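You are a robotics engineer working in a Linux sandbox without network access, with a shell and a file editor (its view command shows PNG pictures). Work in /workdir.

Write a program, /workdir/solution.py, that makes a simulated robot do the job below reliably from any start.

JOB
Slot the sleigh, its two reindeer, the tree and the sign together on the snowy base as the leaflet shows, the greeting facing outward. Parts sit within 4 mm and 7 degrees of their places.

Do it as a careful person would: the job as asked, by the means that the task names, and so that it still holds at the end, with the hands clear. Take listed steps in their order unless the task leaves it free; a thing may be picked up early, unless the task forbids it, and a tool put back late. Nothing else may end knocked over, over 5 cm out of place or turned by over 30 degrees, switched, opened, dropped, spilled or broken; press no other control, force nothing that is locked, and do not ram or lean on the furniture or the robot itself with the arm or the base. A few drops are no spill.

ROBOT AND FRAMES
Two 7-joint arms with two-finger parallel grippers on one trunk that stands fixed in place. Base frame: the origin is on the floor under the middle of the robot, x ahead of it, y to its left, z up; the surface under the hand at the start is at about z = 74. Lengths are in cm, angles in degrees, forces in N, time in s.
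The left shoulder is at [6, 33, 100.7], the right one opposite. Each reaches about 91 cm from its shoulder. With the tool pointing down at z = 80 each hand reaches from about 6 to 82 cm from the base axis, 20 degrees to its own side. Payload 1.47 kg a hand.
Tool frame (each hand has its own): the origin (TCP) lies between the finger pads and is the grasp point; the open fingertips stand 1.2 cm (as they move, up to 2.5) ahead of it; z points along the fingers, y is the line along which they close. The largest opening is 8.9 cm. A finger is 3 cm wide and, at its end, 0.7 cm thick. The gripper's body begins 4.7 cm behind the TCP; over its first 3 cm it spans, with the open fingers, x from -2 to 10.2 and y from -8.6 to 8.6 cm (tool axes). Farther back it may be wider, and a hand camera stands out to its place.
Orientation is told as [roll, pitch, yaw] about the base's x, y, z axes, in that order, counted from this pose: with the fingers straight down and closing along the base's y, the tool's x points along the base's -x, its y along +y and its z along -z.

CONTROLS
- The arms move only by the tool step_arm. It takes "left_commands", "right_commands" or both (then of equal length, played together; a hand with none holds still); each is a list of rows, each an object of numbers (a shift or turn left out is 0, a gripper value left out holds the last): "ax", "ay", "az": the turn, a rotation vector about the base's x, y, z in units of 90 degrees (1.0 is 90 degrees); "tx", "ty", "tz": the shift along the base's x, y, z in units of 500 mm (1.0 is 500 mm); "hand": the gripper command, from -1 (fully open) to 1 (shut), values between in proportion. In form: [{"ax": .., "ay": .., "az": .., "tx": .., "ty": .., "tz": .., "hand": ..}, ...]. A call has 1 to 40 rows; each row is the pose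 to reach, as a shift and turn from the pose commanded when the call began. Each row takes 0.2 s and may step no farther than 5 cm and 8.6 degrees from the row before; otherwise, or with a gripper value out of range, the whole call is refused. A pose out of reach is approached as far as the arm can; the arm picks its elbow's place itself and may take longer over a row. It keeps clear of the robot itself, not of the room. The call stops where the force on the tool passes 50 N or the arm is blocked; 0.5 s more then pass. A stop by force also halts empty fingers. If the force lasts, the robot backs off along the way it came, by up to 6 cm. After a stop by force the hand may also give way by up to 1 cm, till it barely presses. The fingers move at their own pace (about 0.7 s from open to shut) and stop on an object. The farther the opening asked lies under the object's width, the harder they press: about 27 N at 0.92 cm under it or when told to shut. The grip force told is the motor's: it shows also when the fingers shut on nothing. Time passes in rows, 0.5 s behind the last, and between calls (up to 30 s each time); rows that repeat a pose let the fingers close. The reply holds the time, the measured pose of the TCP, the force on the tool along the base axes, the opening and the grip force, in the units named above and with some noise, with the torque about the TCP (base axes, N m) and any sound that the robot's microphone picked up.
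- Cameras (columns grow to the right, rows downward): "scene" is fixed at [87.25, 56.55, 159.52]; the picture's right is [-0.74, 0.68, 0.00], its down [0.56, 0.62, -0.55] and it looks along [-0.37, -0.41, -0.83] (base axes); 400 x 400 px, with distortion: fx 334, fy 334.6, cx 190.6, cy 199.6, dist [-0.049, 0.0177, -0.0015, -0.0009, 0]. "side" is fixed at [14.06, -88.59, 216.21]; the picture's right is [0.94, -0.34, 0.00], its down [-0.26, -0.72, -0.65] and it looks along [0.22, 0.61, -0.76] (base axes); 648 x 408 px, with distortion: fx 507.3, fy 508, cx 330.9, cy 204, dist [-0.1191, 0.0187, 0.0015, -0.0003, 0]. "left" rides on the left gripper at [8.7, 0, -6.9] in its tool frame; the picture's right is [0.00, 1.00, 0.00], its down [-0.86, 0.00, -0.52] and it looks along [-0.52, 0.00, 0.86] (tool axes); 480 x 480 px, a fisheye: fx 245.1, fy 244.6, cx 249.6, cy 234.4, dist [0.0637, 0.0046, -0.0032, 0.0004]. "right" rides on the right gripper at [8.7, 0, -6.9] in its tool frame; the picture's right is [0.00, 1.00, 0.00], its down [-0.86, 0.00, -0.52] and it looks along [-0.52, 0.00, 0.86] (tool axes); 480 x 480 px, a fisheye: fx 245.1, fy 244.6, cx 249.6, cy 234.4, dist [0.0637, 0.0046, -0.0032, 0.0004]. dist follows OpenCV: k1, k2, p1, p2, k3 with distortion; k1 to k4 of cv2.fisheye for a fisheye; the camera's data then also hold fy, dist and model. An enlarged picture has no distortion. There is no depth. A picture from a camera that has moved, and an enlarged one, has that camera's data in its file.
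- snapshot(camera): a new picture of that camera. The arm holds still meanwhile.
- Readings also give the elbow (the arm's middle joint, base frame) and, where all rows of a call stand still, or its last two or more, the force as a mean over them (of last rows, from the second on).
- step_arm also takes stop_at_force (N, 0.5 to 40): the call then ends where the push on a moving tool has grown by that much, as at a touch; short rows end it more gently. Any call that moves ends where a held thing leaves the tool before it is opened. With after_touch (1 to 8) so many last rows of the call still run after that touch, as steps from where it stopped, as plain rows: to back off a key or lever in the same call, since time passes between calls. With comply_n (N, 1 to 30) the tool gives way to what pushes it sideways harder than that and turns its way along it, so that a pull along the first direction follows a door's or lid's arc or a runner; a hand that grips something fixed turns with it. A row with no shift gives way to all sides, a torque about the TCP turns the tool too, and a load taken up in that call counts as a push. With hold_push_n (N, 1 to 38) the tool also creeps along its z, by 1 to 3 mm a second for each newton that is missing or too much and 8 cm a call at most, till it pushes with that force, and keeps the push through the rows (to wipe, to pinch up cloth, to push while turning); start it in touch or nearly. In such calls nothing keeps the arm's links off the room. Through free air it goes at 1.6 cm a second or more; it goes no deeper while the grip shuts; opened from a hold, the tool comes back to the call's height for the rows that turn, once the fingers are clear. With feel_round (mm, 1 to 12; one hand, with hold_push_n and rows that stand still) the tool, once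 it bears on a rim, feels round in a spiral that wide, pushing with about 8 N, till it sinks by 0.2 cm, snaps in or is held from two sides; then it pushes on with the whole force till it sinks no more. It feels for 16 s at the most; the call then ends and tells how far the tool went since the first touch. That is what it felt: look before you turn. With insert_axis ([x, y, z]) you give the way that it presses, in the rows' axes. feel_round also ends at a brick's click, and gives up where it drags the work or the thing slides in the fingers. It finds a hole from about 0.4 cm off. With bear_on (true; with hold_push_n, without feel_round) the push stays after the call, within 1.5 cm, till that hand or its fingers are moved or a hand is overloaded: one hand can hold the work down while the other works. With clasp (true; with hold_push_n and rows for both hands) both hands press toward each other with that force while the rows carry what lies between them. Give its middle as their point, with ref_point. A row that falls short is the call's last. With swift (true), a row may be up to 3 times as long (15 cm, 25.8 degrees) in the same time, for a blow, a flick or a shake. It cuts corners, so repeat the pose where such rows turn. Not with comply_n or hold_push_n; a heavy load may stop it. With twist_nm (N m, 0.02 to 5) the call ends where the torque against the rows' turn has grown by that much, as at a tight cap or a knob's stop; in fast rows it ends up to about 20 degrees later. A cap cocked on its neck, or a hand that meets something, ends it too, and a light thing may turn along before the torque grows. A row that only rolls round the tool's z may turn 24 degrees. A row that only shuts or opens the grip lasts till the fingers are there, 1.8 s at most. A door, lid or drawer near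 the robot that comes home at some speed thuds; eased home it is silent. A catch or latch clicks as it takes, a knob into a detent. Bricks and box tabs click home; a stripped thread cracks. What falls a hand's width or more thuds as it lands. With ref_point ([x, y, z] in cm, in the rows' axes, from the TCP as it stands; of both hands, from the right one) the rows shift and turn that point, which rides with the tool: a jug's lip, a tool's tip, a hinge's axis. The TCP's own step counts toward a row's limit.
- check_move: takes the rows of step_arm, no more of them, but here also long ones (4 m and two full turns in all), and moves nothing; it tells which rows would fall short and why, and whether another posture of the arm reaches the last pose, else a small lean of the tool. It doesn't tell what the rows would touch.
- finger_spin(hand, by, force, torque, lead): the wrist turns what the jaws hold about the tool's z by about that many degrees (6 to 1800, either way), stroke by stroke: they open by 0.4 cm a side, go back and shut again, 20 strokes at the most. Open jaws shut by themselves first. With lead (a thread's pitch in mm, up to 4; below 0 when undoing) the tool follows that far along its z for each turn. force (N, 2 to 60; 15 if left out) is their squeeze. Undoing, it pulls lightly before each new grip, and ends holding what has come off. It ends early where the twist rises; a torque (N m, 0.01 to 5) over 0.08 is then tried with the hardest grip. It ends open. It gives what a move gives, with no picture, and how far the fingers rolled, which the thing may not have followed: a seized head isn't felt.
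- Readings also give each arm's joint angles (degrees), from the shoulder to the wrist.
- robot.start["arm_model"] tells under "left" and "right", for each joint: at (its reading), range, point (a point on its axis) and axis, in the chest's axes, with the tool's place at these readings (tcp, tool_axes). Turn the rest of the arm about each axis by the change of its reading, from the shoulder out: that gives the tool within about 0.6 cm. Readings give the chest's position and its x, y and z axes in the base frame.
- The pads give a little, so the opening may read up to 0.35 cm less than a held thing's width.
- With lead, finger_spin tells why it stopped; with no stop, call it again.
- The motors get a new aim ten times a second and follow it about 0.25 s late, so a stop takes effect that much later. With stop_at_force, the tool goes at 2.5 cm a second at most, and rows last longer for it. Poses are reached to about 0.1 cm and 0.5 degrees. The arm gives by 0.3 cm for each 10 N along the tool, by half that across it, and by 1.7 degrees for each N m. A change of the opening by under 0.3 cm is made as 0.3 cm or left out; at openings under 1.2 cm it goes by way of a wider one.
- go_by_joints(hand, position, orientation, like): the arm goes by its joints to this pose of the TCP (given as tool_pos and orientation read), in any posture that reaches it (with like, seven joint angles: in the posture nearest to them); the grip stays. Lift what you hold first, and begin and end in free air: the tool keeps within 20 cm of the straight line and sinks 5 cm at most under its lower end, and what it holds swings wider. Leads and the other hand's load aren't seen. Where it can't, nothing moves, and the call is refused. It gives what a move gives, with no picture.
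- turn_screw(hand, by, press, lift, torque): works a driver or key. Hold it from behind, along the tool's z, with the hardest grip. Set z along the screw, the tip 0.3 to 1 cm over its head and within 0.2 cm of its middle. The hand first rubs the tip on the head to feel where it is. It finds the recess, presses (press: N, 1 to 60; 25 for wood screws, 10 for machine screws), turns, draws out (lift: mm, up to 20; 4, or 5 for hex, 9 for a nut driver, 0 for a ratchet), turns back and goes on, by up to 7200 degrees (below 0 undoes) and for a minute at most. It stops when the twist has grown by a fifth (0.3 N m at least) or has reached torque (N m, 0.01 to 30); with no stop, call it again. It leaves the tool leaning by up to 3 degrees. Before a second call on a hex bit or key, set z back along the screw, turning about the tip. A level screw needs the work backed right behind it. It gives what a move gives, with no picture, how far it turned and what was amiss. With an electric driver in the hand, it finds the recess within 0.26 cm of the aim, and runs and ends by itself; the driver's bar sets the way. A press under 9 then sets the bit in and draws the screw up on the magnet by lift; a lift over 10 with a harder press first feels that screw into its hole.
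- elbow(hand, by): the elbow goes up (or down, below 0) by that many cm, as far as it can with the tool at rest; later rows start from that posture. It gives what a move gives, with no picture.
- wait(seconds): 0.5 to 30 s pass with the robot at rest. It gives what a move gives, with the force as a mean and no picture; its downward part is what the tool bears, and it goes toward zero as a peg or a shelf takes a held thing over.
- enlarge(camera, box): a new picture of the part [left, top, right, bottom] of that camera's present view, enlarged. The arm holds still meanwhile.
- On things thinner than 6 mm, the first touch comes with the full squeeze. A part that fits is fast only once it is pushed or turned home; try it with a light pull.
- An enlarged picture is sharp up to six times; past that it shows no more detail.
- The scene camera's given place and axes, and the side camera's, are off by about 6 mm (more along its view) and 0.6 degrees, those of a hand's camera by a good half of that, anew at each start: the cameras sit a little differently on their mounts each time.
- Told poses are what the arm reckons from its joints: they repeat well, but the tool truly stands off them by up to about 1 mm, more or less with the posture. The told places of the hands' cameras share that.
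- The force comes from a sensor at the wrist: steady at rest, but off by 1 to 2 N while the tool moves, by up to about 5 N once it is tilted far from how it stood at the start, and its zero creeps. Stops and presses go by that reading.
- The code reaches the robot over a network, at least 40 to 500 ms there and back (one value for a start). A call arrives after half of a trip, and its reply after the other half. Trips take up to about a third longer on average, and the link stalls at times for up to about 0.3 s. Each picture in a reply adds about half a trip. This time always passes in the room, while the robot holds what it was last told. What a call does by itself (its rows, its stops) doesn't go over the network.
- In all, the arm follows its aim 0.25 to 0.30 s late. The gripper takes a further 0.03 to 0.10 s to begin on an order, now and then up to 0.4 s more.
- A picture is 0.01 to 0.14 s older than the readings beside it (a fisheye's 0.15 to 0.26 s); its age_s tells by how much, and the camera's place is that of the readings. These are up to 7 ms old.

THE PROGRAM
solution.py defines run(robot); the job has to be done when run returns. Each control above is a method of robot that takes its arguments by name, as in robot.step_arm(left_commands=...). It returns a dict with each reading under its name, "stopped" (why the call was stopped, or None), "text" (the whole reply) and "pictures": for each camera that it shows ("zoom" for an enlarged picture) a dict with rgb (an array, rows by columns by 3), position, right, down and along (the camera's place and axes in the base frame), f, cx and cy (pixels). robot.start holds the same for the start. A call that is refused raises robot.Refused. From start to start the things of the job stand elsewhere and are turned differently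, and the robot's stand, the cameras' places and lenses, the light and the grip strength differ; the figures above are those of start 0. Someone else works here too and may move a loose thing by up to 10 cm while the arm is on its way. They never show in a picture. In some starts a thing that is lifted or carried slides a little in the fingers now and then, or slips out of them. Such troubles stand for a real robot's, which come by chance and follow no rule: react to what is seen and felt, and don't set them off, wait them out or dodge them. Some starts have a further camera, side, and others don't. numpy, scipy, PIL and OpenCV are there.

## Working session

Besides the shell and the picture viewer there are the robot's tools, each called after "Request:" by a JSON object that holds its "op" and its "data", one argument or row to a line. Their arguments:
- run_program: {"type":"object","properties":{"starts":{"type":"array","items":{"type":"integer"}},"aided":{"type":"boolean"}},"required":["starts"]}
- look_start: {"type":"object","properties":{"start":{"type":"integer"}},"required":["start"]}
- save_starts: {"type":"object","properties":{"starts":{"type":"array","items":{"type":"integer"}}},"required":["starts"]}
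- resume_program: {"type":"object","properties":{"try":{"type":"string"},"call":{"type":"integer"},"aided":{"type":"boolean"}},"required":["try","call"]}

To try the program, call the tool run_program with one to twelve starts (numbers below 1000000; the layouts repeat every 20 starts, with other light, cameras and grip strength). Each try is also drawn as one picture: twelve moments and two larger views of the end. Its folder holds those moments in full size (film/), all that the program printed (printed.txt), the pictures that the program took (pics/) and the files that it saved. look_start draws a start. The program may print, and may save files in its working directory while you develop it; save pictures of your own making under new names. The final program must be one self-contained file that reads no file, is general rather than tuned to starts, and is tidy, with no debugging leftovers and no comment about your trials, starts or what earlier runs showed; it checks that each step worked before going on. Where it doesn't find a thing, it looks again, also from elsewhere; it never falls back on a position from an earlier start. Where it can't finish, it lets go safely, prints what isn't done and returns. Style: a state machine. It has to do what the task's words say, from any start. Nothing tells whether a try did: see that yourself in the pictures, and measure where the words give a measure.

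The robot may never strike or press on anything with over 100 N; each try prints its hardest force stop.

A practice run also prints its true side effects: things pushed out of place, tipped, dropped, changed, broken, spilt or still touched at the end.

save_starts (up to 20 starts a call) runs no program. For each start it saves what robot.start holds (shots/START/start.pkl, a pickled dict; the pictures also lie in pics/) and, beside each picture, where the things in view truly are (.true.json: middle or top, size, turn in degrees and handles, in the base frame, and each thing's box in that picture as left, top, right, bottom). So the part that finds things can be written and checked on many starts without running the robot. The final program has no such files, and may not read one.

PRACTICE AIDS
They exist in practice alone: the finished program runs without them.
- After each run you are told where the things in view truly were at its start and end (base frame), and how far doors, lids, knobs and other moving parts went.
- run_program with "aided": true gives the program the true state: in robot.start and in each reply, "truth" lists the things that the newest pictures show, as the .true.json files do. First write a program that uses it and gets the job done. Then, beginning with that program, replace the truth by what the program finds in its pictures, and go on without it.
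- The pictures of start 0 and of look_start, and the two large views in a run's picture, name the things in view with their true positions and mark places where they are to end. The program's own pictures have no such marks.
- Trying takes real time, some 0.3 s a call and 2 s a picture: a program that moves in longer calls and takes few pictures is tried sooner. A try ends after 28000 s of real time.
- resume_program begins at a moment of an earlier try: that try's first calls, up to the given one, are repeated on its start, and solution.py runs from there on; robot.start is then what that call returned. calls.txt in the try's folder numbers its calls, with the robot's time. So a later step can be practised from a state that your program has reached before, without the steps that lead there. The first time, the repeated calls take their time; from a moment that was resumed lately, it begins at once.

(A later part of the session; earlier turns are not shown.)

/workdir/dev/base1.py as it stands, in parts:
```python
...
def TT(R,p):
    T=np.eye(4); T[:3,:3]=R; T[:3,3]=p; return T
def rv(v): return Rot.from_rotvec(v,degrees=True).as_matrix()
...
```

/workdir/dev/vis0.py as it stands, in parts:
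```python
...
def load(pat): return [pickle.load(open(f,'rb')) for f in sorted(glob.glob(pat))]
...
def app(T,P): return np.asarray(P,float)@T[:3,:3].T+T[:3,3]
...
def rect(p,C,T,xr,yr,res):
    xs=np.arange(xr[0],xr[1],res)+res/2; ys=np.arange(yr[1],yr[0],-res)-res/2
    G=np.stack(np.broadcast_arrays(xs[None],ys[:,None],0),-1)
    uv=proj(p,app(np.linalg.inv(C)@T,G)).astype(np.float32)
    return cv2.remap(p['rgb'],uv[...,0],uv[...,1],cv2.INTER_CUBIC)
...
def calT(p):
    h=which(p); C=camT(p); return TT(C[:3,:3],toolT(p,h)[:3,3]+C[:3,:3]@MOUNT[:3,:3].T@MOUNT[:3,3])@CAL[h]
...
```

```bash
cd /workdir; cat > dev/chk1.py <<'E'
from vis0 import *
for i in range(20):
    s=pickle.load(open(f'shots/{i}/start.pkl','rb')); th=json.load(open(f'shots/{i}/pics/000_scene.true.json'))['things']
    b=th[0]; d={t['name']:t for t in th}
    w=th[1]; L=TT(rv([0,0,w['yaw']]),w['centre'])@TT(np.eye(3),[-0.2,-6.6,0]); 
    lg_=th[14]; R=TT(rv([0,0,lg_['yaw']]),lg_['centre'])@TT(np.eye(3),[0,2.2,0])
    print(i,b['centre'],b['yaw'],'L',L[:2,3].round(1),w['yaw'],'R',R[:2,3].round(1),lg_['yaw'],'| far',np.linalg.norm(app(L,[0,11,0])[:2]-[6,33]).round(1),np.linalg.norm(app(R,[3.6,11,0])[:2]-[6,-33]).round(1),np.linalg.norm(app(R,[-6.4,11,0])[:2]-[6,-33]).round(1))
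    print('     ',s['left_tool_pos'],s['left_joint angles'],s['right_tool_pos'],s['right_joint angles'],s['chest position'])
print(s['arm_model']['left'])
E
cd dev; cd ..; python dev/chk1.py; python dev/reach1.py | tail -22; cat runs/008_start0/calls.txt | head -20; cat runs/007_start0/printed.txt | head -40
```

```text
0 [53.9, 12.2, 74.8] -1.0 L [56.2 44.3] -96.0 R [ 50.1 -16.9] -104.0 | far 61.9 54.8 59.7
      [43.3, 37.5, 108.65] [-65.5, -31.0, 43.9, 116.4, 20.9, 86.9, 152.8] [46.06, -4.49, 99.89] [26.4, 3.1, 9.2, 108.0, -0.5, 68.9, -144.2] [0.01, 0.0, 100.7]
1 [51.8, -11.7, 74.8] 22.0 L [50.4 21.3] -73.0 R [ 64.8 -40.8] -89.0 | far 55.6 70.7 69.7
      [44.87, 11.32, 100.1] [26.9, -5.9, 2.1, 117.8, 0.3, 68.0, -151.1] [46.91, -37.8, 101.65] [-73.8, -26.1, 56.9, 121.1, 22.4, 75.0, 154.1] [0.02, 0.0, 100.71]
2 [60.6, 12.4, 74.8] 11.0 L [64.9 49. ] -89.0 R [ 61.  -17.2] -100.0 | far 71.7 66.0 69.9
      [28.69, 66.04, 106.74] [-10.5, -20.0, -37.6, 115.9, -12.3, 80.4, 135.6] [45.2, -9.79, 104.66] [30.6, -4.6, 0.1, 108.9, 0.0, 75.8, -149.4] [-0.02, -0.01, 100.69]
3 [61.8, 0.8, 74.8] -44.0 L [59.1 32.8] -91.0 R [ 57.9 -33. ] -87.0 | far 64.1 63.1 62.9
      [43.05, 16.99, 102.04] [39.3, -14.8, -14.3, 123.0, -3.8, 71.4, -153.3] [43.29, -16.39, 105.5] [85.1, -24.1, -50.5, 116.3, -18.7, 80.1, -139.4] [0.0, -0.0, 100.71]
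4 [55.9, -4.7, 74.8] 149.0 L [48.3 23.8] -88.0 R [ 56.7 -33.3] -89.0 | far 54.0 61.9 61.9
      [43.97, 14.45, 103.5] [70.9, -14.7, -40.1, 117.2, -9.8, 74.3, -145.6] [41.45, -27.47, 109.4] [85.7, -46.2, -49.0, 116.0, -33.3, 97.0, -137.4] [-0.0, -0.01, 100.7]
5 [52.0, -4.3, 74.8] 72.0 L [63.4 30.3] -101.0 R [ 61.5 -38.6] -81.0 | far 68.3 67.3 65.4
      [36.44, 14.37, 108.66] [61.5, -26.2, -23.1, 120.1, -10.1, 84.1, -138.8] [54.79, -32.43, 100.56] [103.1, -32.2, -86.0, 106.2, -32.7, 78.4, -154.8] [-0.0, 0.02, 100.7]
6 [65.3, 6.0, 74.8] -162.0 L [69.3 43.4] -78.0 R [ 66.7 -22.8] -71.0 | far 75.1 73.0 71.8
      [31.26, 64.09, 105.69] [-18.8, -17.6, -27.5, 117.9, -8.2, 77.9, 136.5] [48.25, -62.64, 102.52] [-12.3, 8.0, -24.6, 98.5, 3.5, 74.3, 142.4] [0.01, 0.01, 100.71]
7 [51.3, 0.7, 74.8] 17.0 L [59.3 31.2] -99.0 R [ 60.8 -32.2] -82.0 | far 64.3 66.2 65.4
      [42.42, 18.66, 104.7] [39.0, -17.8, -15.0, 121.2, -4.7, 76.0, -154.2] [43.55, -15.73, 106.39] [85.6, -22.5, -50.6, 114.1, -17.4, 81.0, -139.9] [-0.0, 0.01, 100.69]
8 [52.2, -3.1, 74.8] 163.0 L [65.2 31.4] -93.0 R [ 51.6 -34.9] -85.0 | far 70.2 57.0 56.3
      [45.03, 22.69, 108.15] [64.3, -20.3, -40.9, 112.9, -13.2, 82.9, -153.1] [55.13, -23.36, 98.71] [-61.9, 33.8, 89.3, 105.5, -34.8, 76.8, -143.7] [0.01, 0.01, 100.72]
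9 [59.3, 12.9, 74.8] 19.0 L [59.5 45.1] -58.0 R [ 69.  -19.9] -93.0 | far 65.3 74.3 76.7
      [36.33, 28.65, 109.4] [70.5, -48.1, -37.8, 124.1, -27.3, 96.5, -140.2] [38.86, -4.84, 109.17] [36.0, -8.8, 4.1, 106.0, 0.6, 82.8, -140.0] [0.01, 0.0, 100.68]
10 [52.1, 11.0, 74.8] -147.0 L [60.8 44.2] -111.0 R [ 62.5 -24.9] -86.0 | far 65.5 67.9 68.7
      [46.54, 31.67, 103.82] [71.3, -29.8, -56.2, 118.8, -24.8, 79.9, -156.3] [44.37, -13.07, 103.01] [54.7, -9.9, -25.2, 116.2, -4.4, 72.9, -148.9] [-0.01, -0.01, 100.71]
11 [58.5, 8.1, 74.8] 27.0 L [67.1 37.3] -84.0 R [ 67.9 -26.1] -88.0 | far 72.3 73.1 73.9
      [32.57, 63.01, 100.29] [-45.0, -14.5, -3.1, 126.1, -0.8, 68.3, 132.3] [47.0, -64.42, 103.57] [-40.0, 7.3, 2.7, 96.8, -0.4, 75.8, 142.8] [-0.01, 0.01, 100.7]
12 [61.0, 14.2, 74.8] 96.0 L [59.5 47.6] -80.0 R [ 65.6 -19. ] -93.0 | far 66.4 71.1 73.6
      [42.61, 32.21, 102.59] [53.3, -31.2, -42.0, 127.9, -20.8, 77.2, -159.4] [52.34, -9.18, 102.53] [5.4, 9.0, 23.7, 97.2, -3.7, 74.6, -150.3] [-0.0, -0.0, 100.7]
13 [59.1, 16.1, 74.8] -180.0 L [64.7 42.1] -122.0 R [57.7 -8.9] -56.0 | far 68.1 68.5 67.4
      [49.52, 40.01, 98.67] [-84.6, -19.2, 68.3, 119.9, 19.3, 68.6, 155.4] [38.48, -7.29, 108.44] [40.9, -12.5, -2.2, 110.8, -0.5, 81.6, -141.2] [0.01, 0.01, 100.7]
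14 [55.4, -6.2, 74.8] 147.0 L [57.1 27.5] -90.0 R [ 65.5 -39.3] -89.0 | far 62.3 71.2 70.4
      [43.83, 14.91, 98.56] [39.5, -10.5, -13.1, 124.8, -2.6, 65.5, -152.2] [32.47, -63.07, 98.6] [-21.0, -15.5, -25.3, 128.2, -7.1, 66.0, 137.5] [-0.03, -0.01, 100.7]
15 [52.4, -8.0, 74.8] 0.0 L [58.6 30.3] -87.0 R [ 56.9 -35.2] -93.0 | far 63.6 62.0 62.3
      [43.17, 16.71, 102.1] [39.4, -14.4, -14.1, 122.6, -3.7, 71.4, -153.1] [53.65, -23.08, 99.47] [-66.6, 29.5, 92.4, 108.1, -30.5, 75.4, -145.4] [0.01, 0.01, 100.69]
16 [52.4, 13.5, 74.8] -18.0 L [55.1 46.3] -84.0 R [ 63.3 -17.9] -78.0 | far 61.8 70.1 70.7
      [48.78, 41.49, 99.22] [-86.8, -21.8, 67.3, 119.8, 21.3, 70.3, 151.3] [45.73, -7.27, 104.55] [27.7, -1.3, 5.1, 105.5, 0.1, 75.8, -147.2] [0.01, -0.01, 100.7]
17 [58.7, 1.6, 74.8] -9.0 L [60.4 28.3] -64.0 R [ 59.3 -26. ] -97.0 | far 64.3 63.8 66.1
      [44.71, 22.25, 100.44] [78.0, -26.0, -53.4, 124.7, -21.7, 72.9, -145.8] [55.55, -28.45, 101.24] [-69.3, 28.2, 89.3, 103.5, -28.9, 77.8, -153.5] [0.01, -0.01, 100.71]
18 [47.2, 11.9, 74.8] -127.0 L [62.4 45.6] -91.0 R [ 60.9 -21.5] -84.0 | far 68.5 66.8 67.9
      [39.45, 24.2, 107.65] [82.6, -44.1, -45.4, 121.7, -29.8, 92.1, -134.6] [45.0, -10.86, 101.17] [30.0, -5.4, -0.4, 115.5, -0.1, 70.0, -150.4] [0.01, -0.01, 100.72]
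19 [51.3, -3.8, 74.8] -1.0 L [55.  27.2] -115.0 R [ 53.4 -35.8] -70.0 | far 59.9 59.0 55.9
      [44.13, 14.08, 99.46] [39.8, -9.6, -12.6, 122.5, -2.3, 66.9, -151.5] [42.88, -17.47, 104.14] [82.2, -25.6, -49.0, 119.8, -19.5, 78.2, -139.8] [-0.01, -0.01, 100.71]
{'at': [39.85, -9.58, -12.6, 122.46, -2.29, 66.87, -151.54], 'range': [[-175.0, 175.0], [-116.0, 118.0], [-175.0, 175.0], [-3.0, 181.0], [-175.0, 175.0], [-95.0, 178.0], [-175.0, 175.0]], 'point': [[6.0, 33.0, 0.0], [6.0, 33.0, 0.0], [2.26, 36.12, 28.89], [6.87, 33.77, 29.74], [37.42, 17.65, 23.43], [37.42, 17.65, 23.43], [44.12, 14.05, 13.74]], 'axis': [[0.0, 0.0, -1.0], [0.6408, 0.7677, 0.0], [0.1278, -0.1066, -0.9861], [0.4603, 0.887, -0.0363], [-0.8098, 0.4363, 0.3922], [0.4744, 0.8803, 0.0005], [-0.0009, -0.0001, 1.0]], 'slides': [False, False, False, False, False, False, False], 'tcp': [44.14, 14.05, -1.24], 'tool_axes': [[-1.0, -0.0024, -0.0009], [-0.0024, 1.0, 0.0001], [0.0009, 0.0001, -1.0]]}
96 69.25
['wallN', 'wallF', 'back', 'dash', 'seat', 'leg1', 'leg2', 'ant1', 'ant2', 'tree', 'sign']
 0    -1  51    49    46    55    64    75/66 80/66 76/68 81/68 39    53     | wall2 62 body2 56
 1    22  65    61    61    65    48    64    66    66    68    60    69     | wall2 56 body2 70
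 2    11  58    55    52    60    69    82/72 86/71 84/74 88/72 46    60     | wall2 72 body2 67
 3   -44  61    63    57    67    65    67    74/80 68    75/82 50    61     | wall2 64 body2 63
 4   149  65    65    70/61 60    59    55    48    54    48    77/66 64     | wall2 54 body2 62
 5    72  63    58    62    58    52    67    65    69    67    66    65     | wall2 68 body2 67
 6  -162  65    69    71/78 63    73/67 59    55    57    53    77/86 63     | wall2 75 body2 73
 7    17  56    52    52    57    54    69/67 72/64 71/69 74/66 48    59     | wall2 64 body2 66
 8   163  60    62    65    56    57    50    44    49    43    73/66 59     | wall2 70 body2 57
 9    19  57    53    52    59    68    83/70 86/68 85/72 88/70 46    59     | wall2 65 body2 75
10  -147  50    55    55    50    66    51    48    49    46    60    48     | wall2 65 body2 68
11    27  59    55    54    60    64    80/70 82/66 82/71 84/68 50    62     | wall2 72 body2 73
12    96  61    57    62    57    71/59 83/57 80/50 85/56 81/50 66    64     | wall2 66 body2 72
13  -180  58    59    63    53    74/58 65    59    64    58    70/84 56     | wall2 68 body2 68
14   147  65    66    70/60 61    57    54    48    53    47    78/65 65     | wall2 62 body2 71
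15     0  62    58    57    64    50    64    68    66    70/74 52    64     | wall2 64 body2 62
16   -18  48    48    43    53    65    71/65 77/66 72/67 78/68 35    49     | wall2 62 body2 70
17    -9  60    58    55    64    61    72/75 77/75 74/77 79/77 48    62     | wall2 64 body2 64
18  -127  44    49    48    46    64    47    46    45    44    51    41     | wall2 68 body2 67
19    -1  58    55    53    60    52    65    69    67    70/71 47    61     | wall2 60 body2 58
1 1.8 s step_arm
2 3.4 s step_arm
3 6.6 s step_arm
4 8.7 s step_arm
5 9.4 s step_arm
6 10.4 s step_arm
7 12.7 s step_arm
8 17.9 s step_arm
9 19.3 s step_arm
10 20.3 s step_arm
11 21.1 s step_arm
12 21.9 s step_arm
13 22.7 s step_arm
14 23.5 s step_arm
15 24.3 s step_arm
16 25.9 s step_arm
17 26.9 s step_arm
18 27.7 s step_arm
19 28.5 s step_arm
20 29.3 s step_arm
[[-0.099  0.995  0.    56.133]
 [-0.995 -0.099 -0.    44.274]
 [-0.     0.     1.     0.   ]
 [ 0.     0.     0.     1.   ]] -95.70272728212598 [[ -0.245   0.97    0.     48.028]
 [ -0.97   -0.245  -0.    -16.368]
 [ -0.      0.      1.      0.   ]
 [  0.      0.      0.      1.   ]] -104.17942839393301
wall 0.32 24.1 [0.9, -0.6, 0.1] [ 0.051  0.089 -0.1   -0.079  0.209  0.097]
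tall 0.28 25.0 [1.0, -0.2, 0.4] [ 0.065 -0.08   0.05   0.119  0.189 -0.103]
short 0.28 24.8 [0.9, 0.7, 2.0] [-0.001  0.08  -0.13  -0.09   0.109 -0.203]
dash 0.28 23.8 [-0.2, -0.1, 0.3] [ 0.017 -0.013  0.02  -0.07   0.308 -0.002]
short left [70.6 27.  95. ] [ 5.    -3.62   0.01   0.628  8.692  1.659]
short left [70.6   27.    78.903] [  4.7    -3.48  -15.017   0.495   8.395   1.268]
short left [74.6   27.    85.832] [ 8.69  -3.46  -7.898  0.493  8.295  1.269]
back 0.28 24.3 [-0.6, 0.3, 0.3] [-0.029 -0.083 -0.05  -0.02  -0.199  0.297]
short left [66.25  26.    86.957] [ 2.06   0.     3.377  0.2   -0.1   -0.1  ]
short left [64.19 26.   93.  ] [ 0.16  -0.04   7.39  -0.101  0.3   -0.001]
star 0.28 24.2 [-0.3, 0.2, 0.0] [-0.02   0.023  0.07  -0.12  -0.189  0.097]
sign 0.28 24.0 [0.1, 0.0, 0.0] [ 0.023  0.02  -0.01   0.     0.    -0.003]
bearer 0.28 23.6 [0.3, 0.3, 0.0] [ 0.011  0.041 -0.03   0.07  -0.308 -0.002]
leg 0.28 24.1 [-0.1, 0.0, -0.1] [-0.047  0.029 -0.02  -0.218 -0.048  0.02 ]
antler 0.28 24.5 [-0.2, 0.0, -0.1] [-0.001 -0.007 -0.07  -0.048  0.218 -0.279]
body 0.28 24.3 [0.4, 0.0, 0.1] [ 0.069 -0.012 -0.05   0.048 -0.218 -0.179]
[53.98, 20.27, 76.36] [-1.0, 4.3, 0.8] [-0.02, 0.01, -0.2]
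[54.1, 18.31, 76.41] [0.1, 5.1, 2.0] [-0.04, 0.08, -0.21]
[54.06, 16.32, 76.39] [-0.8, 4.6, 2.6] [0.01, -0.02, 0.07]
[54.07, 14.29, 76.38] [1.0, 4.1, 1.3] [-0.01, 0.0, 0.01]
```

View /workdir/tmp/o_wall.png

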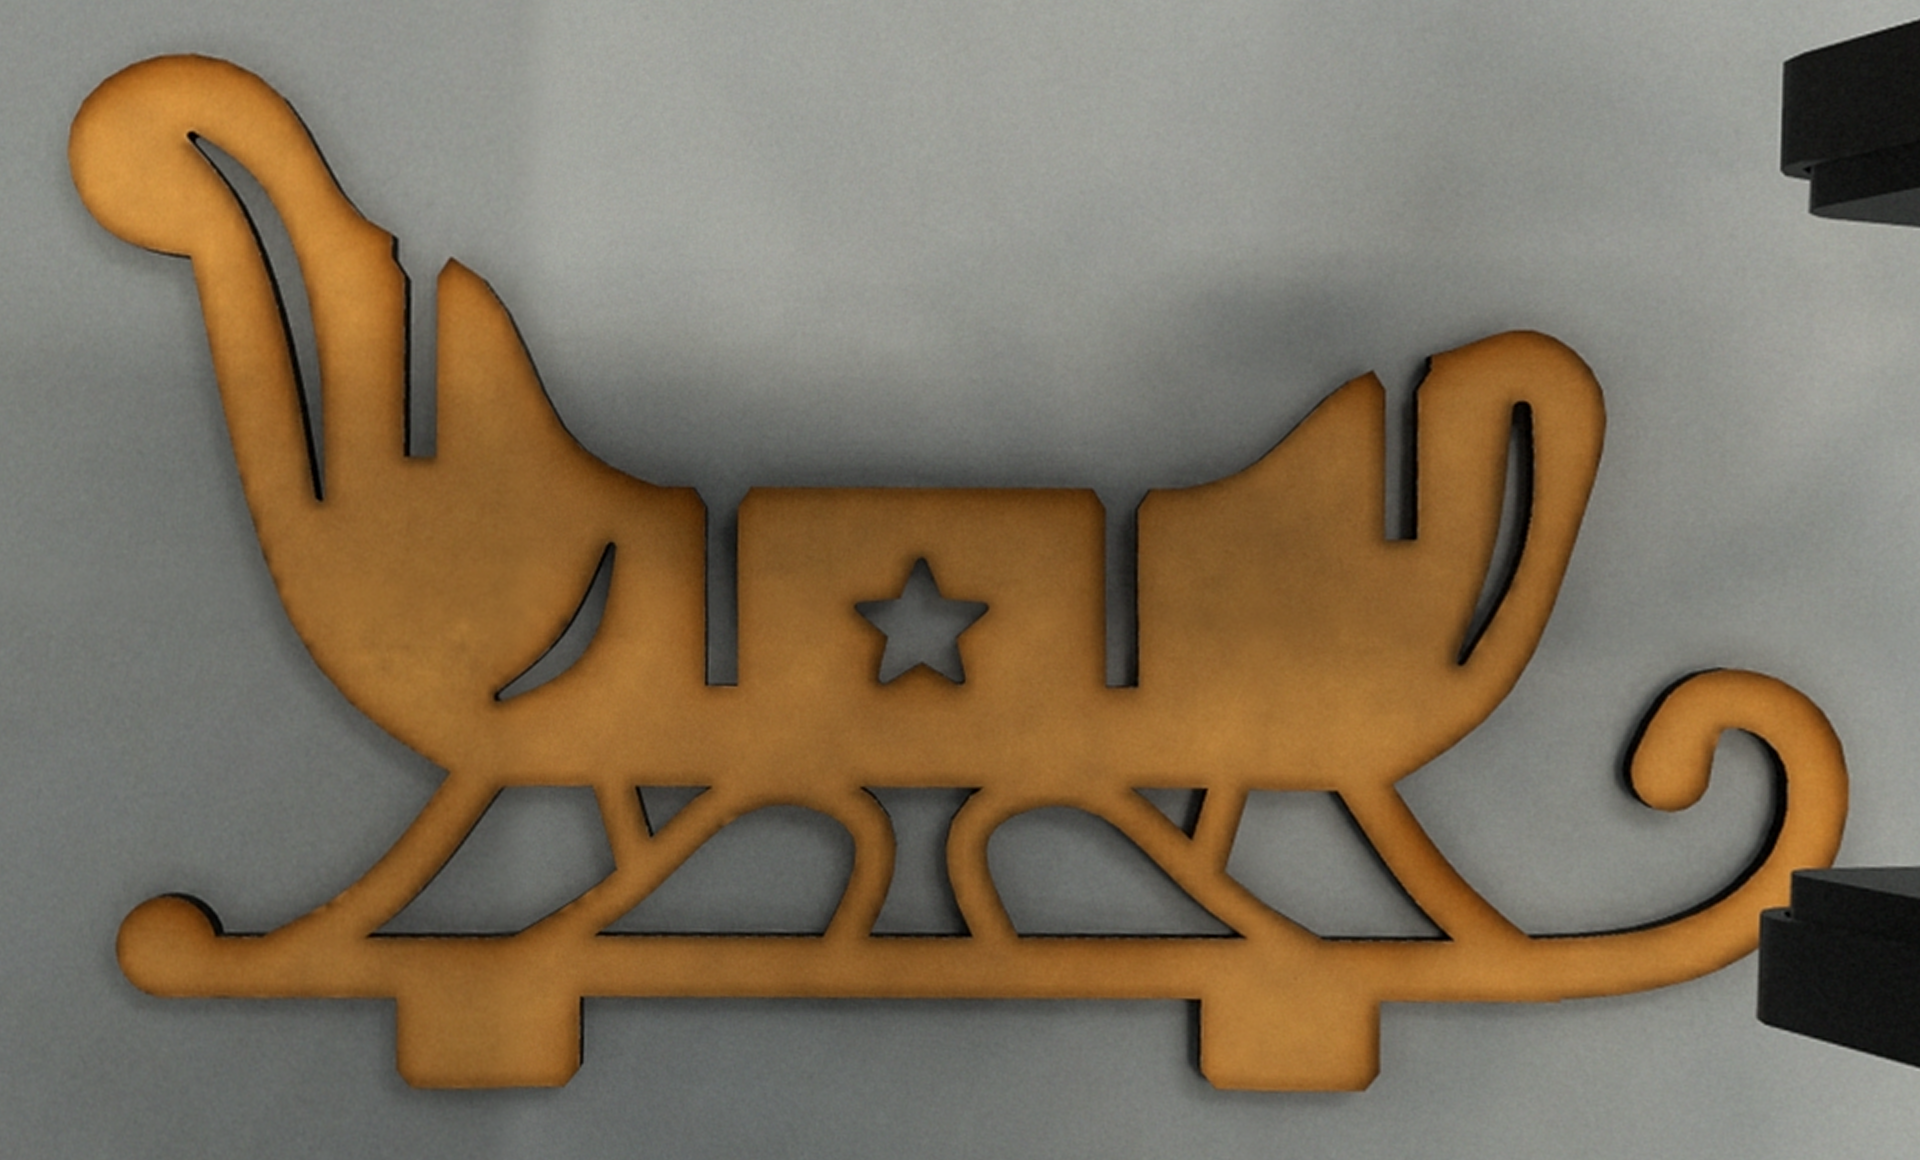

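```bash
cd /workdir; cat > dev/wallo.py <<'E'
from vis0 import *
im=cv2.imread('tmp/o_wall.png')[...,::-1].astype(np.float32)
im=cv2.GaussianBlur(im,(0,0),1.2)
c=(im[...,0]-im[...,2])/(im.sum(-1)+60)
m=(c>.13).astype(np.uint8)
cv2.fillPoly(m,[np.array([[1832,868],[1815,900],[1790,927],[1755,952],[1740,920],[1785,860]])],1)
cs,h=cv2.findContours(m,cv2.RETR_CCOMP,cv2.CHAIN_APPROX_NONE)
a=np.arctan2(4,801); R=np.array([[np.cos(a),np.sin(a)],[-np.sin(a),np.cos(a)]])
for k in sorted(cs,key=cv2.contourArea,reverse=True):
    if cv2.contourArea(k)<4000: continue
    p=cv2.approxPolyDP(k,4,True)[:,0]; q=((p-[890,1088])@R.T)*[.01,-.01]
    print(int(cv2.contourArea(k)),len(q),' '.join('%.2f,%.2f'%tuple(x) for x in q))
E
python dev/wallo.py
cat > dev/o2.py <<'E'
from vis0 import *
L=TT(rv([0,0,-95.7]),[56.133,44.274,75.3]); Rr=TT(rv([0,0,-104.18]),[48.028,-16.368,75.3])@TT(np.eye(3),[0,2.2,0])
V=TT(rv([90,0,0]),[0,0,0])
ps=load('runs/007_start0/p*_lrack.pkl')
for p in ps: print(p['f'],calT(p)[:3,3],p['along'])
ims=[rect(p,calT(p),L@TT(np.eye(3),[5,-2.35,0])@V,(-4,4),(0,5),.01) for p in ps]
cv2.imwrite('tmp/a.png',np.vstack([np.hstack(ims[:2]),np.hstack(ims[2:])])[...,::-1]*1.6)
ps=load('runs/007_start0/p*_rrack.pkl')+load('runs/007_start0/p*_seat.pkl')
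cv2.imwrite('tmp/b.png',np.vstack([np.hstack([p['rgb'] for p in ps[:4]]),np.hstack([p['rgb'] for p in ps[4:]])])[...,::-1])
E
python dev/o2.py
```

```text
824550 122 -8.24,9.60 -8.23,9.05 -7.96,8.61 -7.70,8.43 -7.03,8.23 -6.48,5.87 -5.97,4.55 -5.42,3.82 -4.45,3.14 -4.82,2.59 -5.24,2.13 -5.63,1.83 -6.21,1.53 -6.72,1.51 -6.91,1.79 -7.15,1.89 -7.56,1.77 -7.72,1.56 -7.75,1.32 -7.66,1.08 -7.46,0.92 -7.31,0.87 -4.97,0.88 -4.89,0.10 -4.76,-0.02 -3.26,0.01 -3.10,0.23 -3.09,0.85 -3.03,0.90 2.94,0.90 3.08,0.86 3.09,0.21 3.25,0.02 4.74,0.01 4.88,0.18 4.93,0.89 6.62,0.89 7.99,1.12 8.66,1.41 8.98,1.64 9.25,1.94 9.41,2.25 9.57,2.86 9.47,3.53 9.13,3.98 8.59,4.21 8.13,4.21 7.84,4.08 7.59,3.78 7.38,3.36 7.36,3.16 7.43,2.98 7.55,2.87 7.76,2.81 7.98,2.86 8.13,3.00 8.21,3.40 8.33,3.63 8.67,3.54 8.90,3.24 8.94,2.88 8.76,2.38 8.48,2.07 7.90,1.75 7.22,1.59 6.36,1.56 5.62,2.22 5.05,3.00 5.06,3.11 5.60,3.45 6.13,3.94 6.41,4.38 6.65,4.96 7.02,6.15 7.12,6.79 6.96,7.22 6.56,7.55 6.14,7.60 5.36,7.34 5.22,6.98 5.21,5.53 4.91,5.54 4.92,6.91 4.78,7.18 4.33,6.93 3.52,6.21 3.09,6.05 2.57,5.99 2.43,5.76 2.42,4.04 2.14,4.05 2.12,5.78 1.98,6.00 -1.41,6.00 -1.57,5.72 -1.55,4.06 -1.83,4.02 -1.89,5.82 -2.02,6.00 -2.50,6.06 -2.86,6.22 -3.16,6.43 -3.38,6.72 -3.89,7.78 -4.15,8.10 -4.44,8.27 -4.57,8.09 -4.58,6.34 -4.69,6.29 -4.87,6.34 -4.87,8.06 -4.99,8.28 -5.01,8.49 -5.35,8.71 -5.52,8.92 -5.90,9.58 -6.17,9.92 -6.38,10.10 -6.70,10.25 -7.32,10.29 -7.90,10.05 -8.12,9.83
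21712 7 -2.98,2.98 -2.76,2.19 -3.15,1.87 -3.82,1.51 -5.16,1.52 -4.45,2.24 -3.89,2.98
21629 9 -0.39,2.51 -0.39,2.16 -0.69,1.54 -2.89,1.55 -1.88,2.45 -1.47,2.74 -1.23,2.82 -0.87,2.82 -0.60,2.72
21380 9 0.97,2.50 1.09,2.66 1.42,2.81 1.70,2.84 1.94,2.79 2.29,2.59 3.46,1.55 1.28,1.54 0.96,2.20
20226 7 3.57,2.98 4.44,2.97 5.08,2.06 5.56,1.54 4.34,1.51 3.71,1.87 3.34,2.19
10329 10 -0.24,3.01 0.82,2.97 0.62,2.72 0.54,2.44 0.55,2.17 0.76,1.52 -0.20,1.55 0.01,2.12 0.04,2.45 -0.03,2.71
8817 9 -7.03,9.50 -6.75,9.37 -6.35,9.01 -5.98,8.30 -5.74,7.14 -5.73,5.87 -6.07,7.55 -6.32,8.36 -6.56,8.87
7892 13 0.26,5.29 0.33,5.26 0.51,4.90 0.94,4.82 0.65,4.52 0.71,4.15 0.67,4.05 0.32,4.24 -0.05,4.05 -0.14,4.08 -0.06,4.50 -0.36,4.83 0.07,4.91
5701 8 6.28,6.88 6.36,6.83 6.40,6.27 6.32,5.56 6.15,5.06 5.67,4.29 6.04,5.56 6.17,6.59
4040 8 -2.82,5.43 -2.80,5.25 -2.89,4.74 -3.09,4.33 -3.43,4.05 -3.92,3.86 -3.95,3.93 -3.31,4.51
728.5 [ 35.789  46.069 103.766] [ 0.654 -0.067 -0.753]
727.4 [ 35.789  46.067 103.766] [ 0.654 -0.066 -0.753]
802.3 [ 35.788  46.066 103.765] [ 0.654 -0.066 -0.753]
801.0 [ 35.788  46.065 103.764] [ 0.654 -0.066 -0.753][ WARN:0@0.352] global loadsave.cpp:1063 imwrite_ Unsupported depth image for selected encoder is fallbacked to CV_8U.
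```

View /workdir/tmp/a.png

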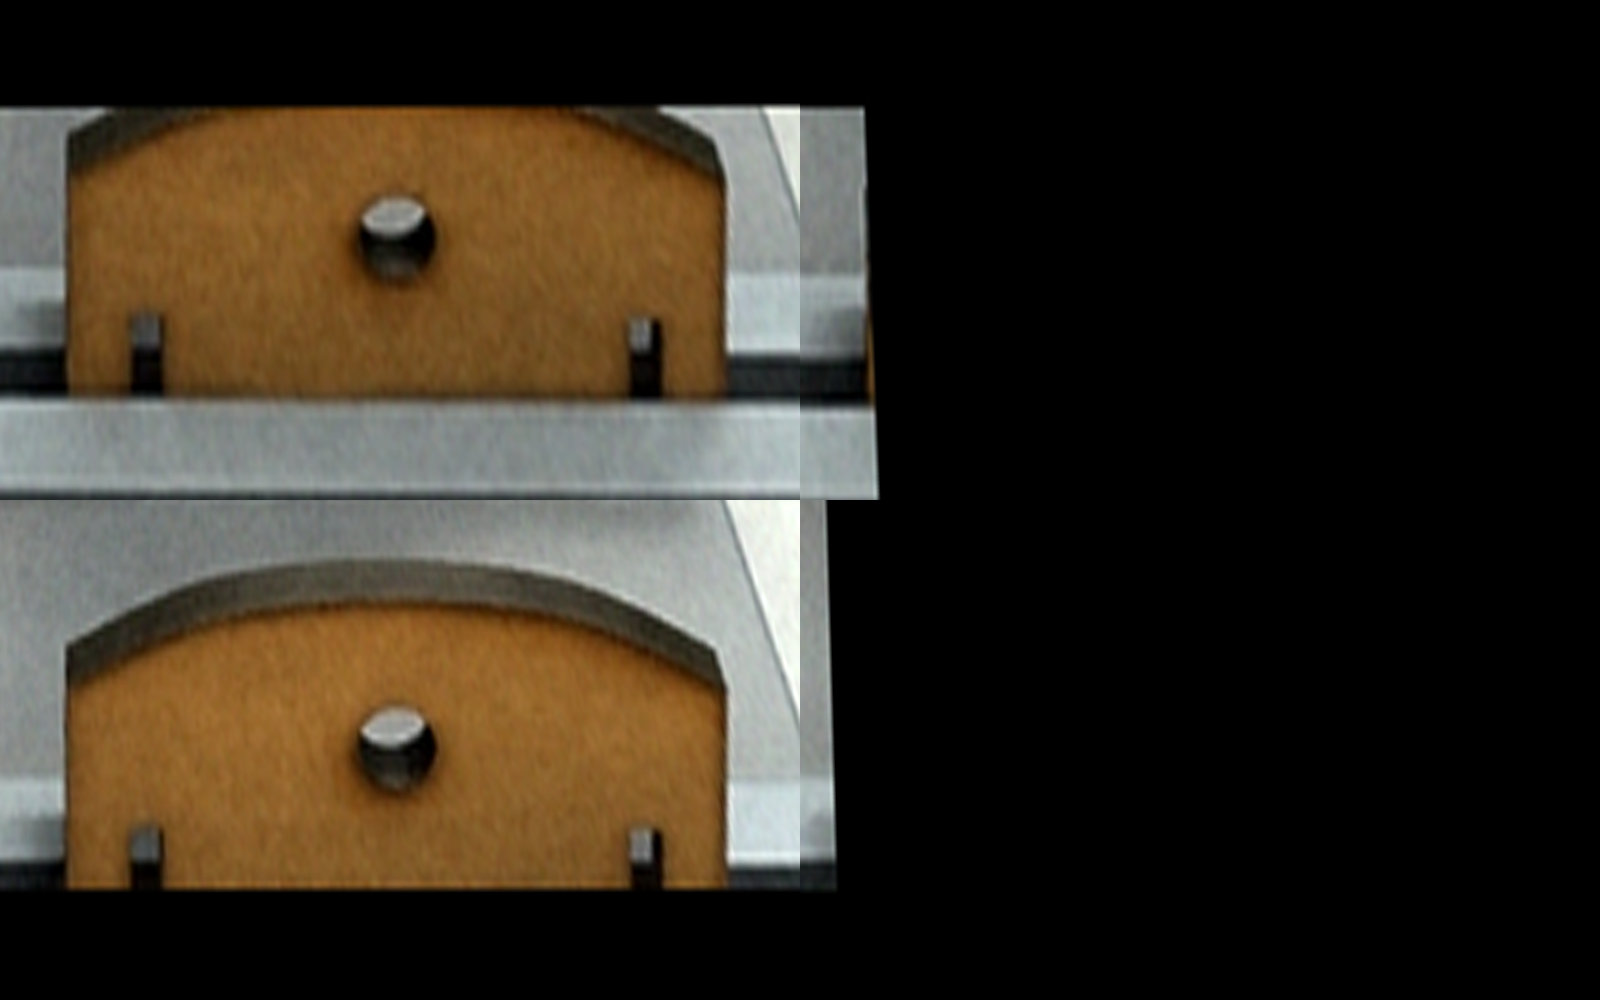

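View /workdir/tmp/b.png

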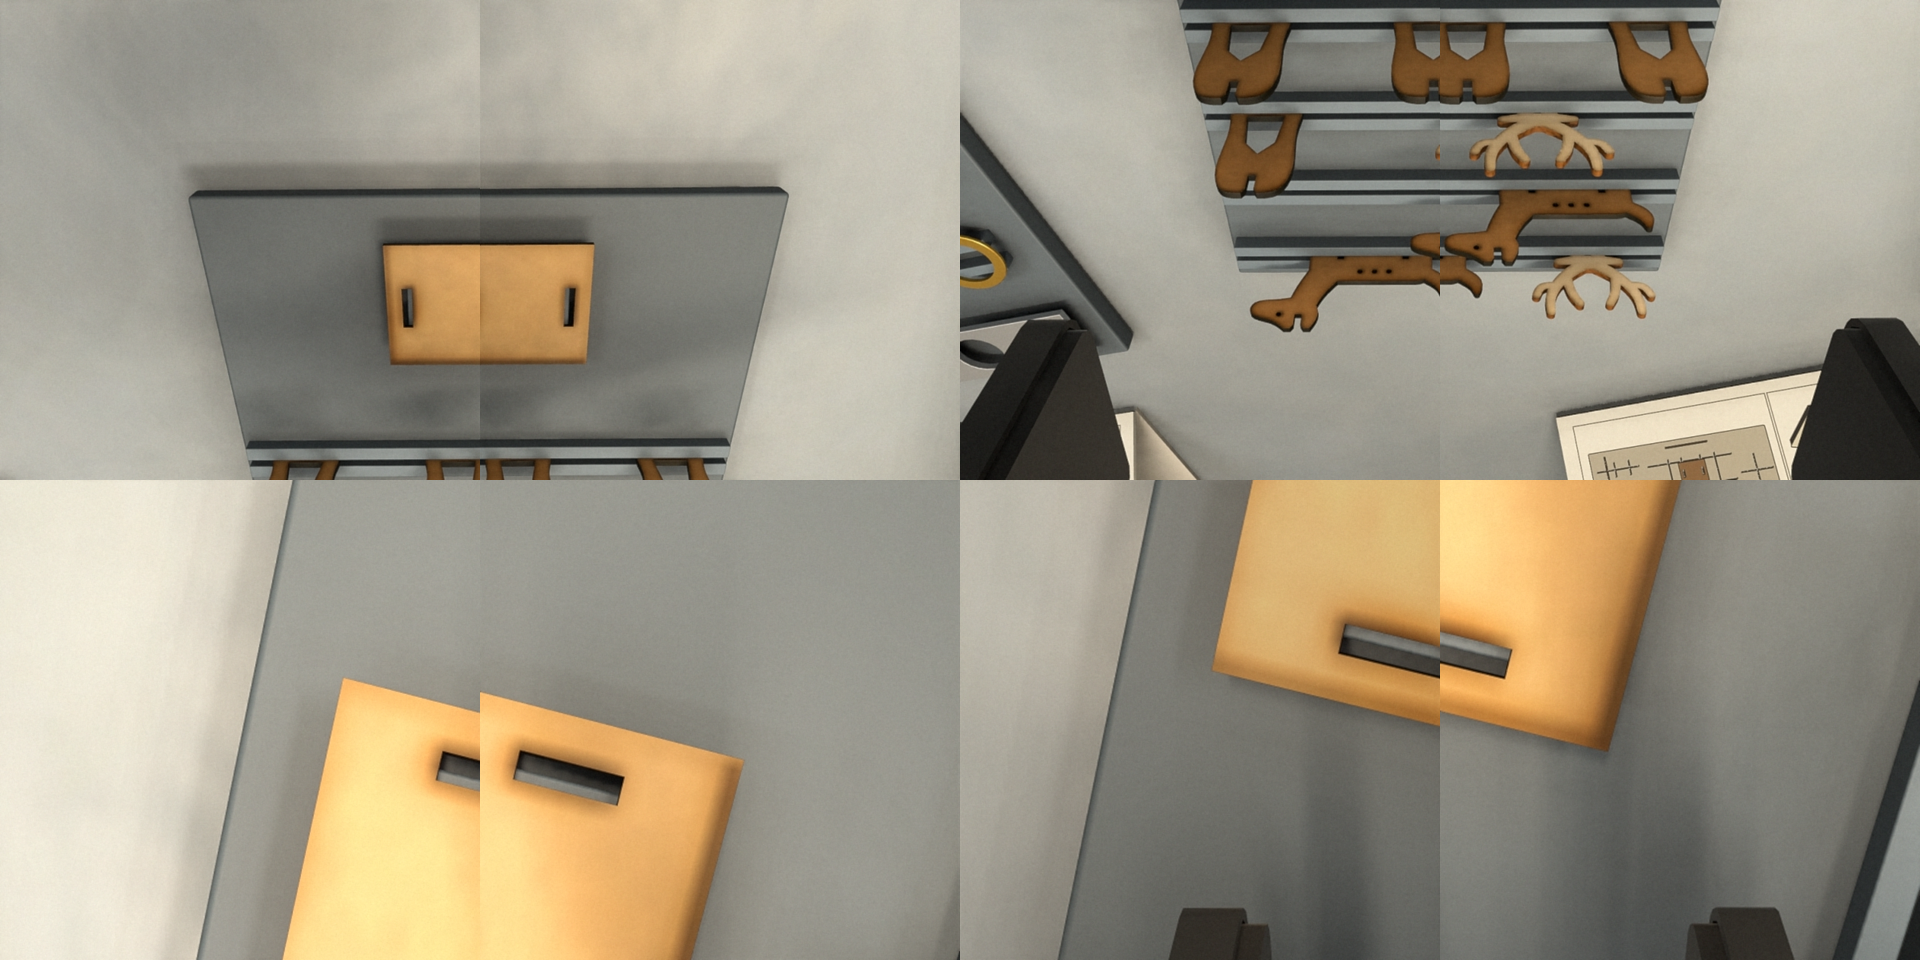

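```bash
cd /workdir; ls runs/006_start0/*.pkl runs/005_start0/*.pkl | sed 's/.*\///' | tr '\n' ' '; cat > dev/o3.py <<'E'
from vis0 import *
ps=load('runs/006_start0/p*.pkl')
ims=[]
for p in ps:
    im=((p['rgb']/255.)**.6*255).astype(np.uint8).copy(); cv2.putText(im,p['name'],(5,20),0,.6,(255,0,0),2); ims.append(im)
while len(ims)%4: ims.append(ims[0]*0)
cv2.imwrite('tmp/a.png',np.vstack([np.hstack(ims[i:i+4]) for i in range(0,len(ims),4)])[...,::-1])
E
python dev/o3.py; tail -25 runs/006_start0/solution.py; tail -50 runs/007_start0/solution.py
```

```text
p000_base_right.pkl p001_basefish_right.pkl p002_base_right.pkl p003_base_right.pkl p004_base_right.pkl p005_base_right.pkl p006_base_right.pkl p007_base_right.pkl p008_base_right.pkl p009_base_right.pkl p010_base_right.pkl p011_base_right.pkl p012_basefish_right.pkl p013_base_right.pkl p014_base_right.pkl p015_base_right.pkl p016_base_right.pkl p017_base_right.pkl p018_base_right.pkl p019_base_right.pkl p020_base_right.pkl p021_base_right.pkl p022_base_left.pkl p023_basefish_left.pkl p024_base_left.pkl p025_base_left.pkl p026_base_left.pkl p027_base_left.pkl p028_base_left.pkl p029_base_left.pkl p030_base_left.pkl p031_base_left.pkl p032_base_left.pkl p033_base_left.pkl p034_basefish_left.pkl p035_base_left.pkl p036_base_left.pkl p037_base_left.pkl p038_base_left.pkl p039_base_left.pkl p040_base_left.pkl p041_base_left.pkl p042_base_left.pkl p043_base_left.pkl p044_fing.pkl p045_fing.pkl p046_fing.pkl p047_fing.pkl p048_fing.pkl p049_fing.pkl p050_fing.pkl p051_fing.pkl p000_grip.pkl p001_grip.pkl p002_grip.pkl p003_grip.pkl p004_grip.pkl p005_tip.pkl p006_grip.pkl p007_grip.pkl p008_grip.pkl p009_tip.pkl p010_grip.pkl     def t(name,d,w=(0,0,0),n=1,**kw):
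        for i in range(n):
            x.rows(h,np.array(d,float),np.array(w,float),**kw); print(name,(rd(h)-a).round(2),x.last[h+'_wrist_force'],x.last['t'])
    t('zero',[0,0,0],n=4)
    t('x+.01',[.01,0,0],n=12)
    t('x-.01',[-.01,0,0],n=12)
    t('x+.05',[.05,0,0],n=5)
    t('y+.05',[0,.05,0],n=5)
    t('z+.05',[0,0,.05],n=5)
    t('x+.3',[.3,0,0],n=3)
    t('x-.3',[-.3,0,0],n=3)
    t('z-1',[0,0,-1],n=3)
    t('z+1',[0,0,1],n=3)
    t('rx.1',[0,0,0],[.1,0,0],n=10)
    t('rx-.1',[0,0,0],[-.1,0,0],n=10)
    t('rx1',[0,0,0],[1,0,0],n=2)
    t('rx-1',[0,0,0],[-1,0,0],n=2)
    x.move('left',[54,12.2,80],ori(0,0,-90),hand=1)
    x.rows(h,np.array([0,0,-3.]),np.zeros(3),stop_at_force=3); print(x.last['text'])
    x.last=robot.wait(seconds=.5); print(x.last['text'])
    x.last=robot.step_arm(left_commands=[dict(tx=-i*.5/50) for i in range(1,25)],hold_push_n=12); print(x.last['text'])
    x.rows(h,np.array([0,0,12.]),np.zeros(3))
    x.move('left',[38,46,90]); x.move('left',[38,46,77])
    x.rows(h,np.array([7,0,0.]),np.zeros(3),step=.4,stop_at_force=25); print(x.last['text'])
    x.rows(h,np.array([-3,0,0.]),np.zeros(3)); x.rows(h,np.array([0,0,12.]),np.zeros(3))
            c=(lo+hi)/2+(np.array([i,j])-(n-1)/2)*(size-10); c=np.clip(c,size/2,480-size/2)
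            x.zoom(h,[c[0]-size/2,c[1]-size/2,c[0]+size/2,c[1]+size/2],name)
def frame(loc,wor):
    a=np.array(loc,float); b=np.array(wor,float); za=(a-a.mean(0))@[1,1j]; zb=(b-b.mean(0))@[1,1j]
    ang=np.degrees(np.angle((zb*za.conj()).sum())); R=rv([0,0,ang]); return TT(R,np.r_[b.mean(0),0]-R@np.r_[a.mean(0),0]),ang
def app(T,P): return np.asarray(P,float)@T[:3,:3].T+T[:3,3]
def run(robot):
    x=X(robot)
    L,la=frame([(-5,-11),(5,-11),(-4,-6.6),(6.8,-6.6),(-5,-2.2),(5,-2.2),(-5,2.2),(5,2.2),(.2,6.6),(.2,11)],[(45.7,50.3),(44.7,40.4),(50,48.9),(48.9,38.2),(54.4,49.5),(53.4,39.5),(58.8,49),(57.8,39.1),(62.7,43.4),(67.1,43)])
    Rr,ra=frame([(0,-7.1),(-7,0),(0,0),(-3,4.4),(-3.65,8.8)],[(41.2,-14.6),(49.7,-9.6),(48,-16.4),(53,-14.5),(57.5,-15)])
    print(L,la,Rr,ra)
    def views(h,F,ang,name,vs):
        for v,z in vs:
            R=ori(0,-10,ang+90); c=app(F,[0,v,z]); x.move(h,c-R@MOUNT[:3,3],R)
            tiles(x,h,app(F,[[-11,-13,75],[11,-13,75],[-11,14,82],[11,14,82]]),name,130)
    views('left',L,la,'lrack',[(-20,104)]); views('right',Rr,ra,'rrack',[(-17,104)])
    x.move('right',[42,-20,100],ori(0,0,0))
    def lay(h,F,ang,u,v,tip,X0,Y0,name):
        R=ori(0,0,ang); p=app(F,[u,v,tip+2.5])
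        x.move(h,np.r_[x.pose(h)[:2,3],93],hand=.65); x.move(h,np.r_[p[:2],93],R); x.move(h,p,R,step=2.5); w=x.grip(h,1)
        print(name,w,x.last[h+'_grasp_force'],x.last[h+'_wrist_force'],x.err(h,p,R))
        x.move(h,np.r_[p[:2],95],R,step=1.5)
        x.zoom(h,[170,120,330,300],'held_'+name)
        H=tip+2.5-75.3; R2=ori(0,0,-90); R2=rv([0,30,0])@R2
        q=np.array([X0,Y0,74.4])-R2[:,2]*H
        x.move(h,np.r_[q[:2],95],R2); x.move(h,q,R2,step=2.5); x.grip(h,.3); x.move(h,q-R2[:,2]*8,R2,step=1.5)
    for a in [(.2,6.6,80.2,29,48,'wall'),(5,2.2,83.6,29,33,'tall'),(-5,2.2,82.2,29,24.5,'short'),(5,-2.2,78,68,27,'dash'),(-5,-2.2,79.3,59,26,'back'),(6.8,-6.6,77.3,53,26,'star'),(-4,-6.6,77,48,26.5,'sign'),(5,-11,76.4,43,26,'bearer')]:
        lay('left',L,la,*a)
    R=ori(0,20,-90)
    for c in [(34,48),(34,29),(47,26.5),(57,26.5),(67,26.5)]:
        x.move('left',np.r_[c,94 if c[0]>40 else 98]-R@MOUNT[:3,3],R)
        d=10.5 if c[0]<40 else 6
        tiles(x,'left',[[c[0]+i*(7 if c[0]<40 else 7),c[1]+j*d,74] for i in(-1,1) for j in(-1,1)],'flat%d_%d'%c,85)
    x.move('left',[40,45,100],ori(0,0,-60))
    for a in [(-7,0,79.6,29,-2,'leg'),(-3,4.4,77,29,-10,'antler'),(-4.2,8.8,76.5,29,-20,'body')]:
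        lay('right',Rr,ra,*a)
    for c in [(32,-5),(32,-18)]:
        x.move('right',np.r_[c,94]-R@MOUNT[:3,3],R)
        tiles(x,'right',[[c[0]+i*5,c[1]+j*8,74] for i in(-1,1) for j in(-1,1)],'flat%d_%d'%c,85)
    c=app(Rr,[0,-7.1,0])[:2]
    x.move('right',np.r_[c,94]-R@MOUNT[:3,3],R)
    tiles(x,'right',[[c[0]+i*3.5,c[1]+j*3.5,76.4] for i in(-1,1) for j in(-1,1)],'seat',85)
    c=(39,12.4)
    x.move('right',np.r_[c,94]-R@MOUNT[:3,3],R)
    tiles(x,'right',[[c[0]+i*5,c[1]+j*8,75.6] for i in(-1,1) for j in(-1,1)],'treeend',130)
    x.move('right',[40,-25,100],ori(0,0,-60))
    x.move('left',[54,28,100],ori(0,0,-90),hand=-1); x.move('left',[54,22,100]); x.move('left',[54,22,76.3])
    for i in range(4):
        x.rows('left',np.array([0,-2,0.]),np.zeros(3),step=.4,stop_at_force=30); print(x.last['left_tool_pos'],x.last['left_wrist_force'],x.last['left_wrist_torque'])
    x.rows('left',np.array([0,1,12.]),np.zeros(3))
```

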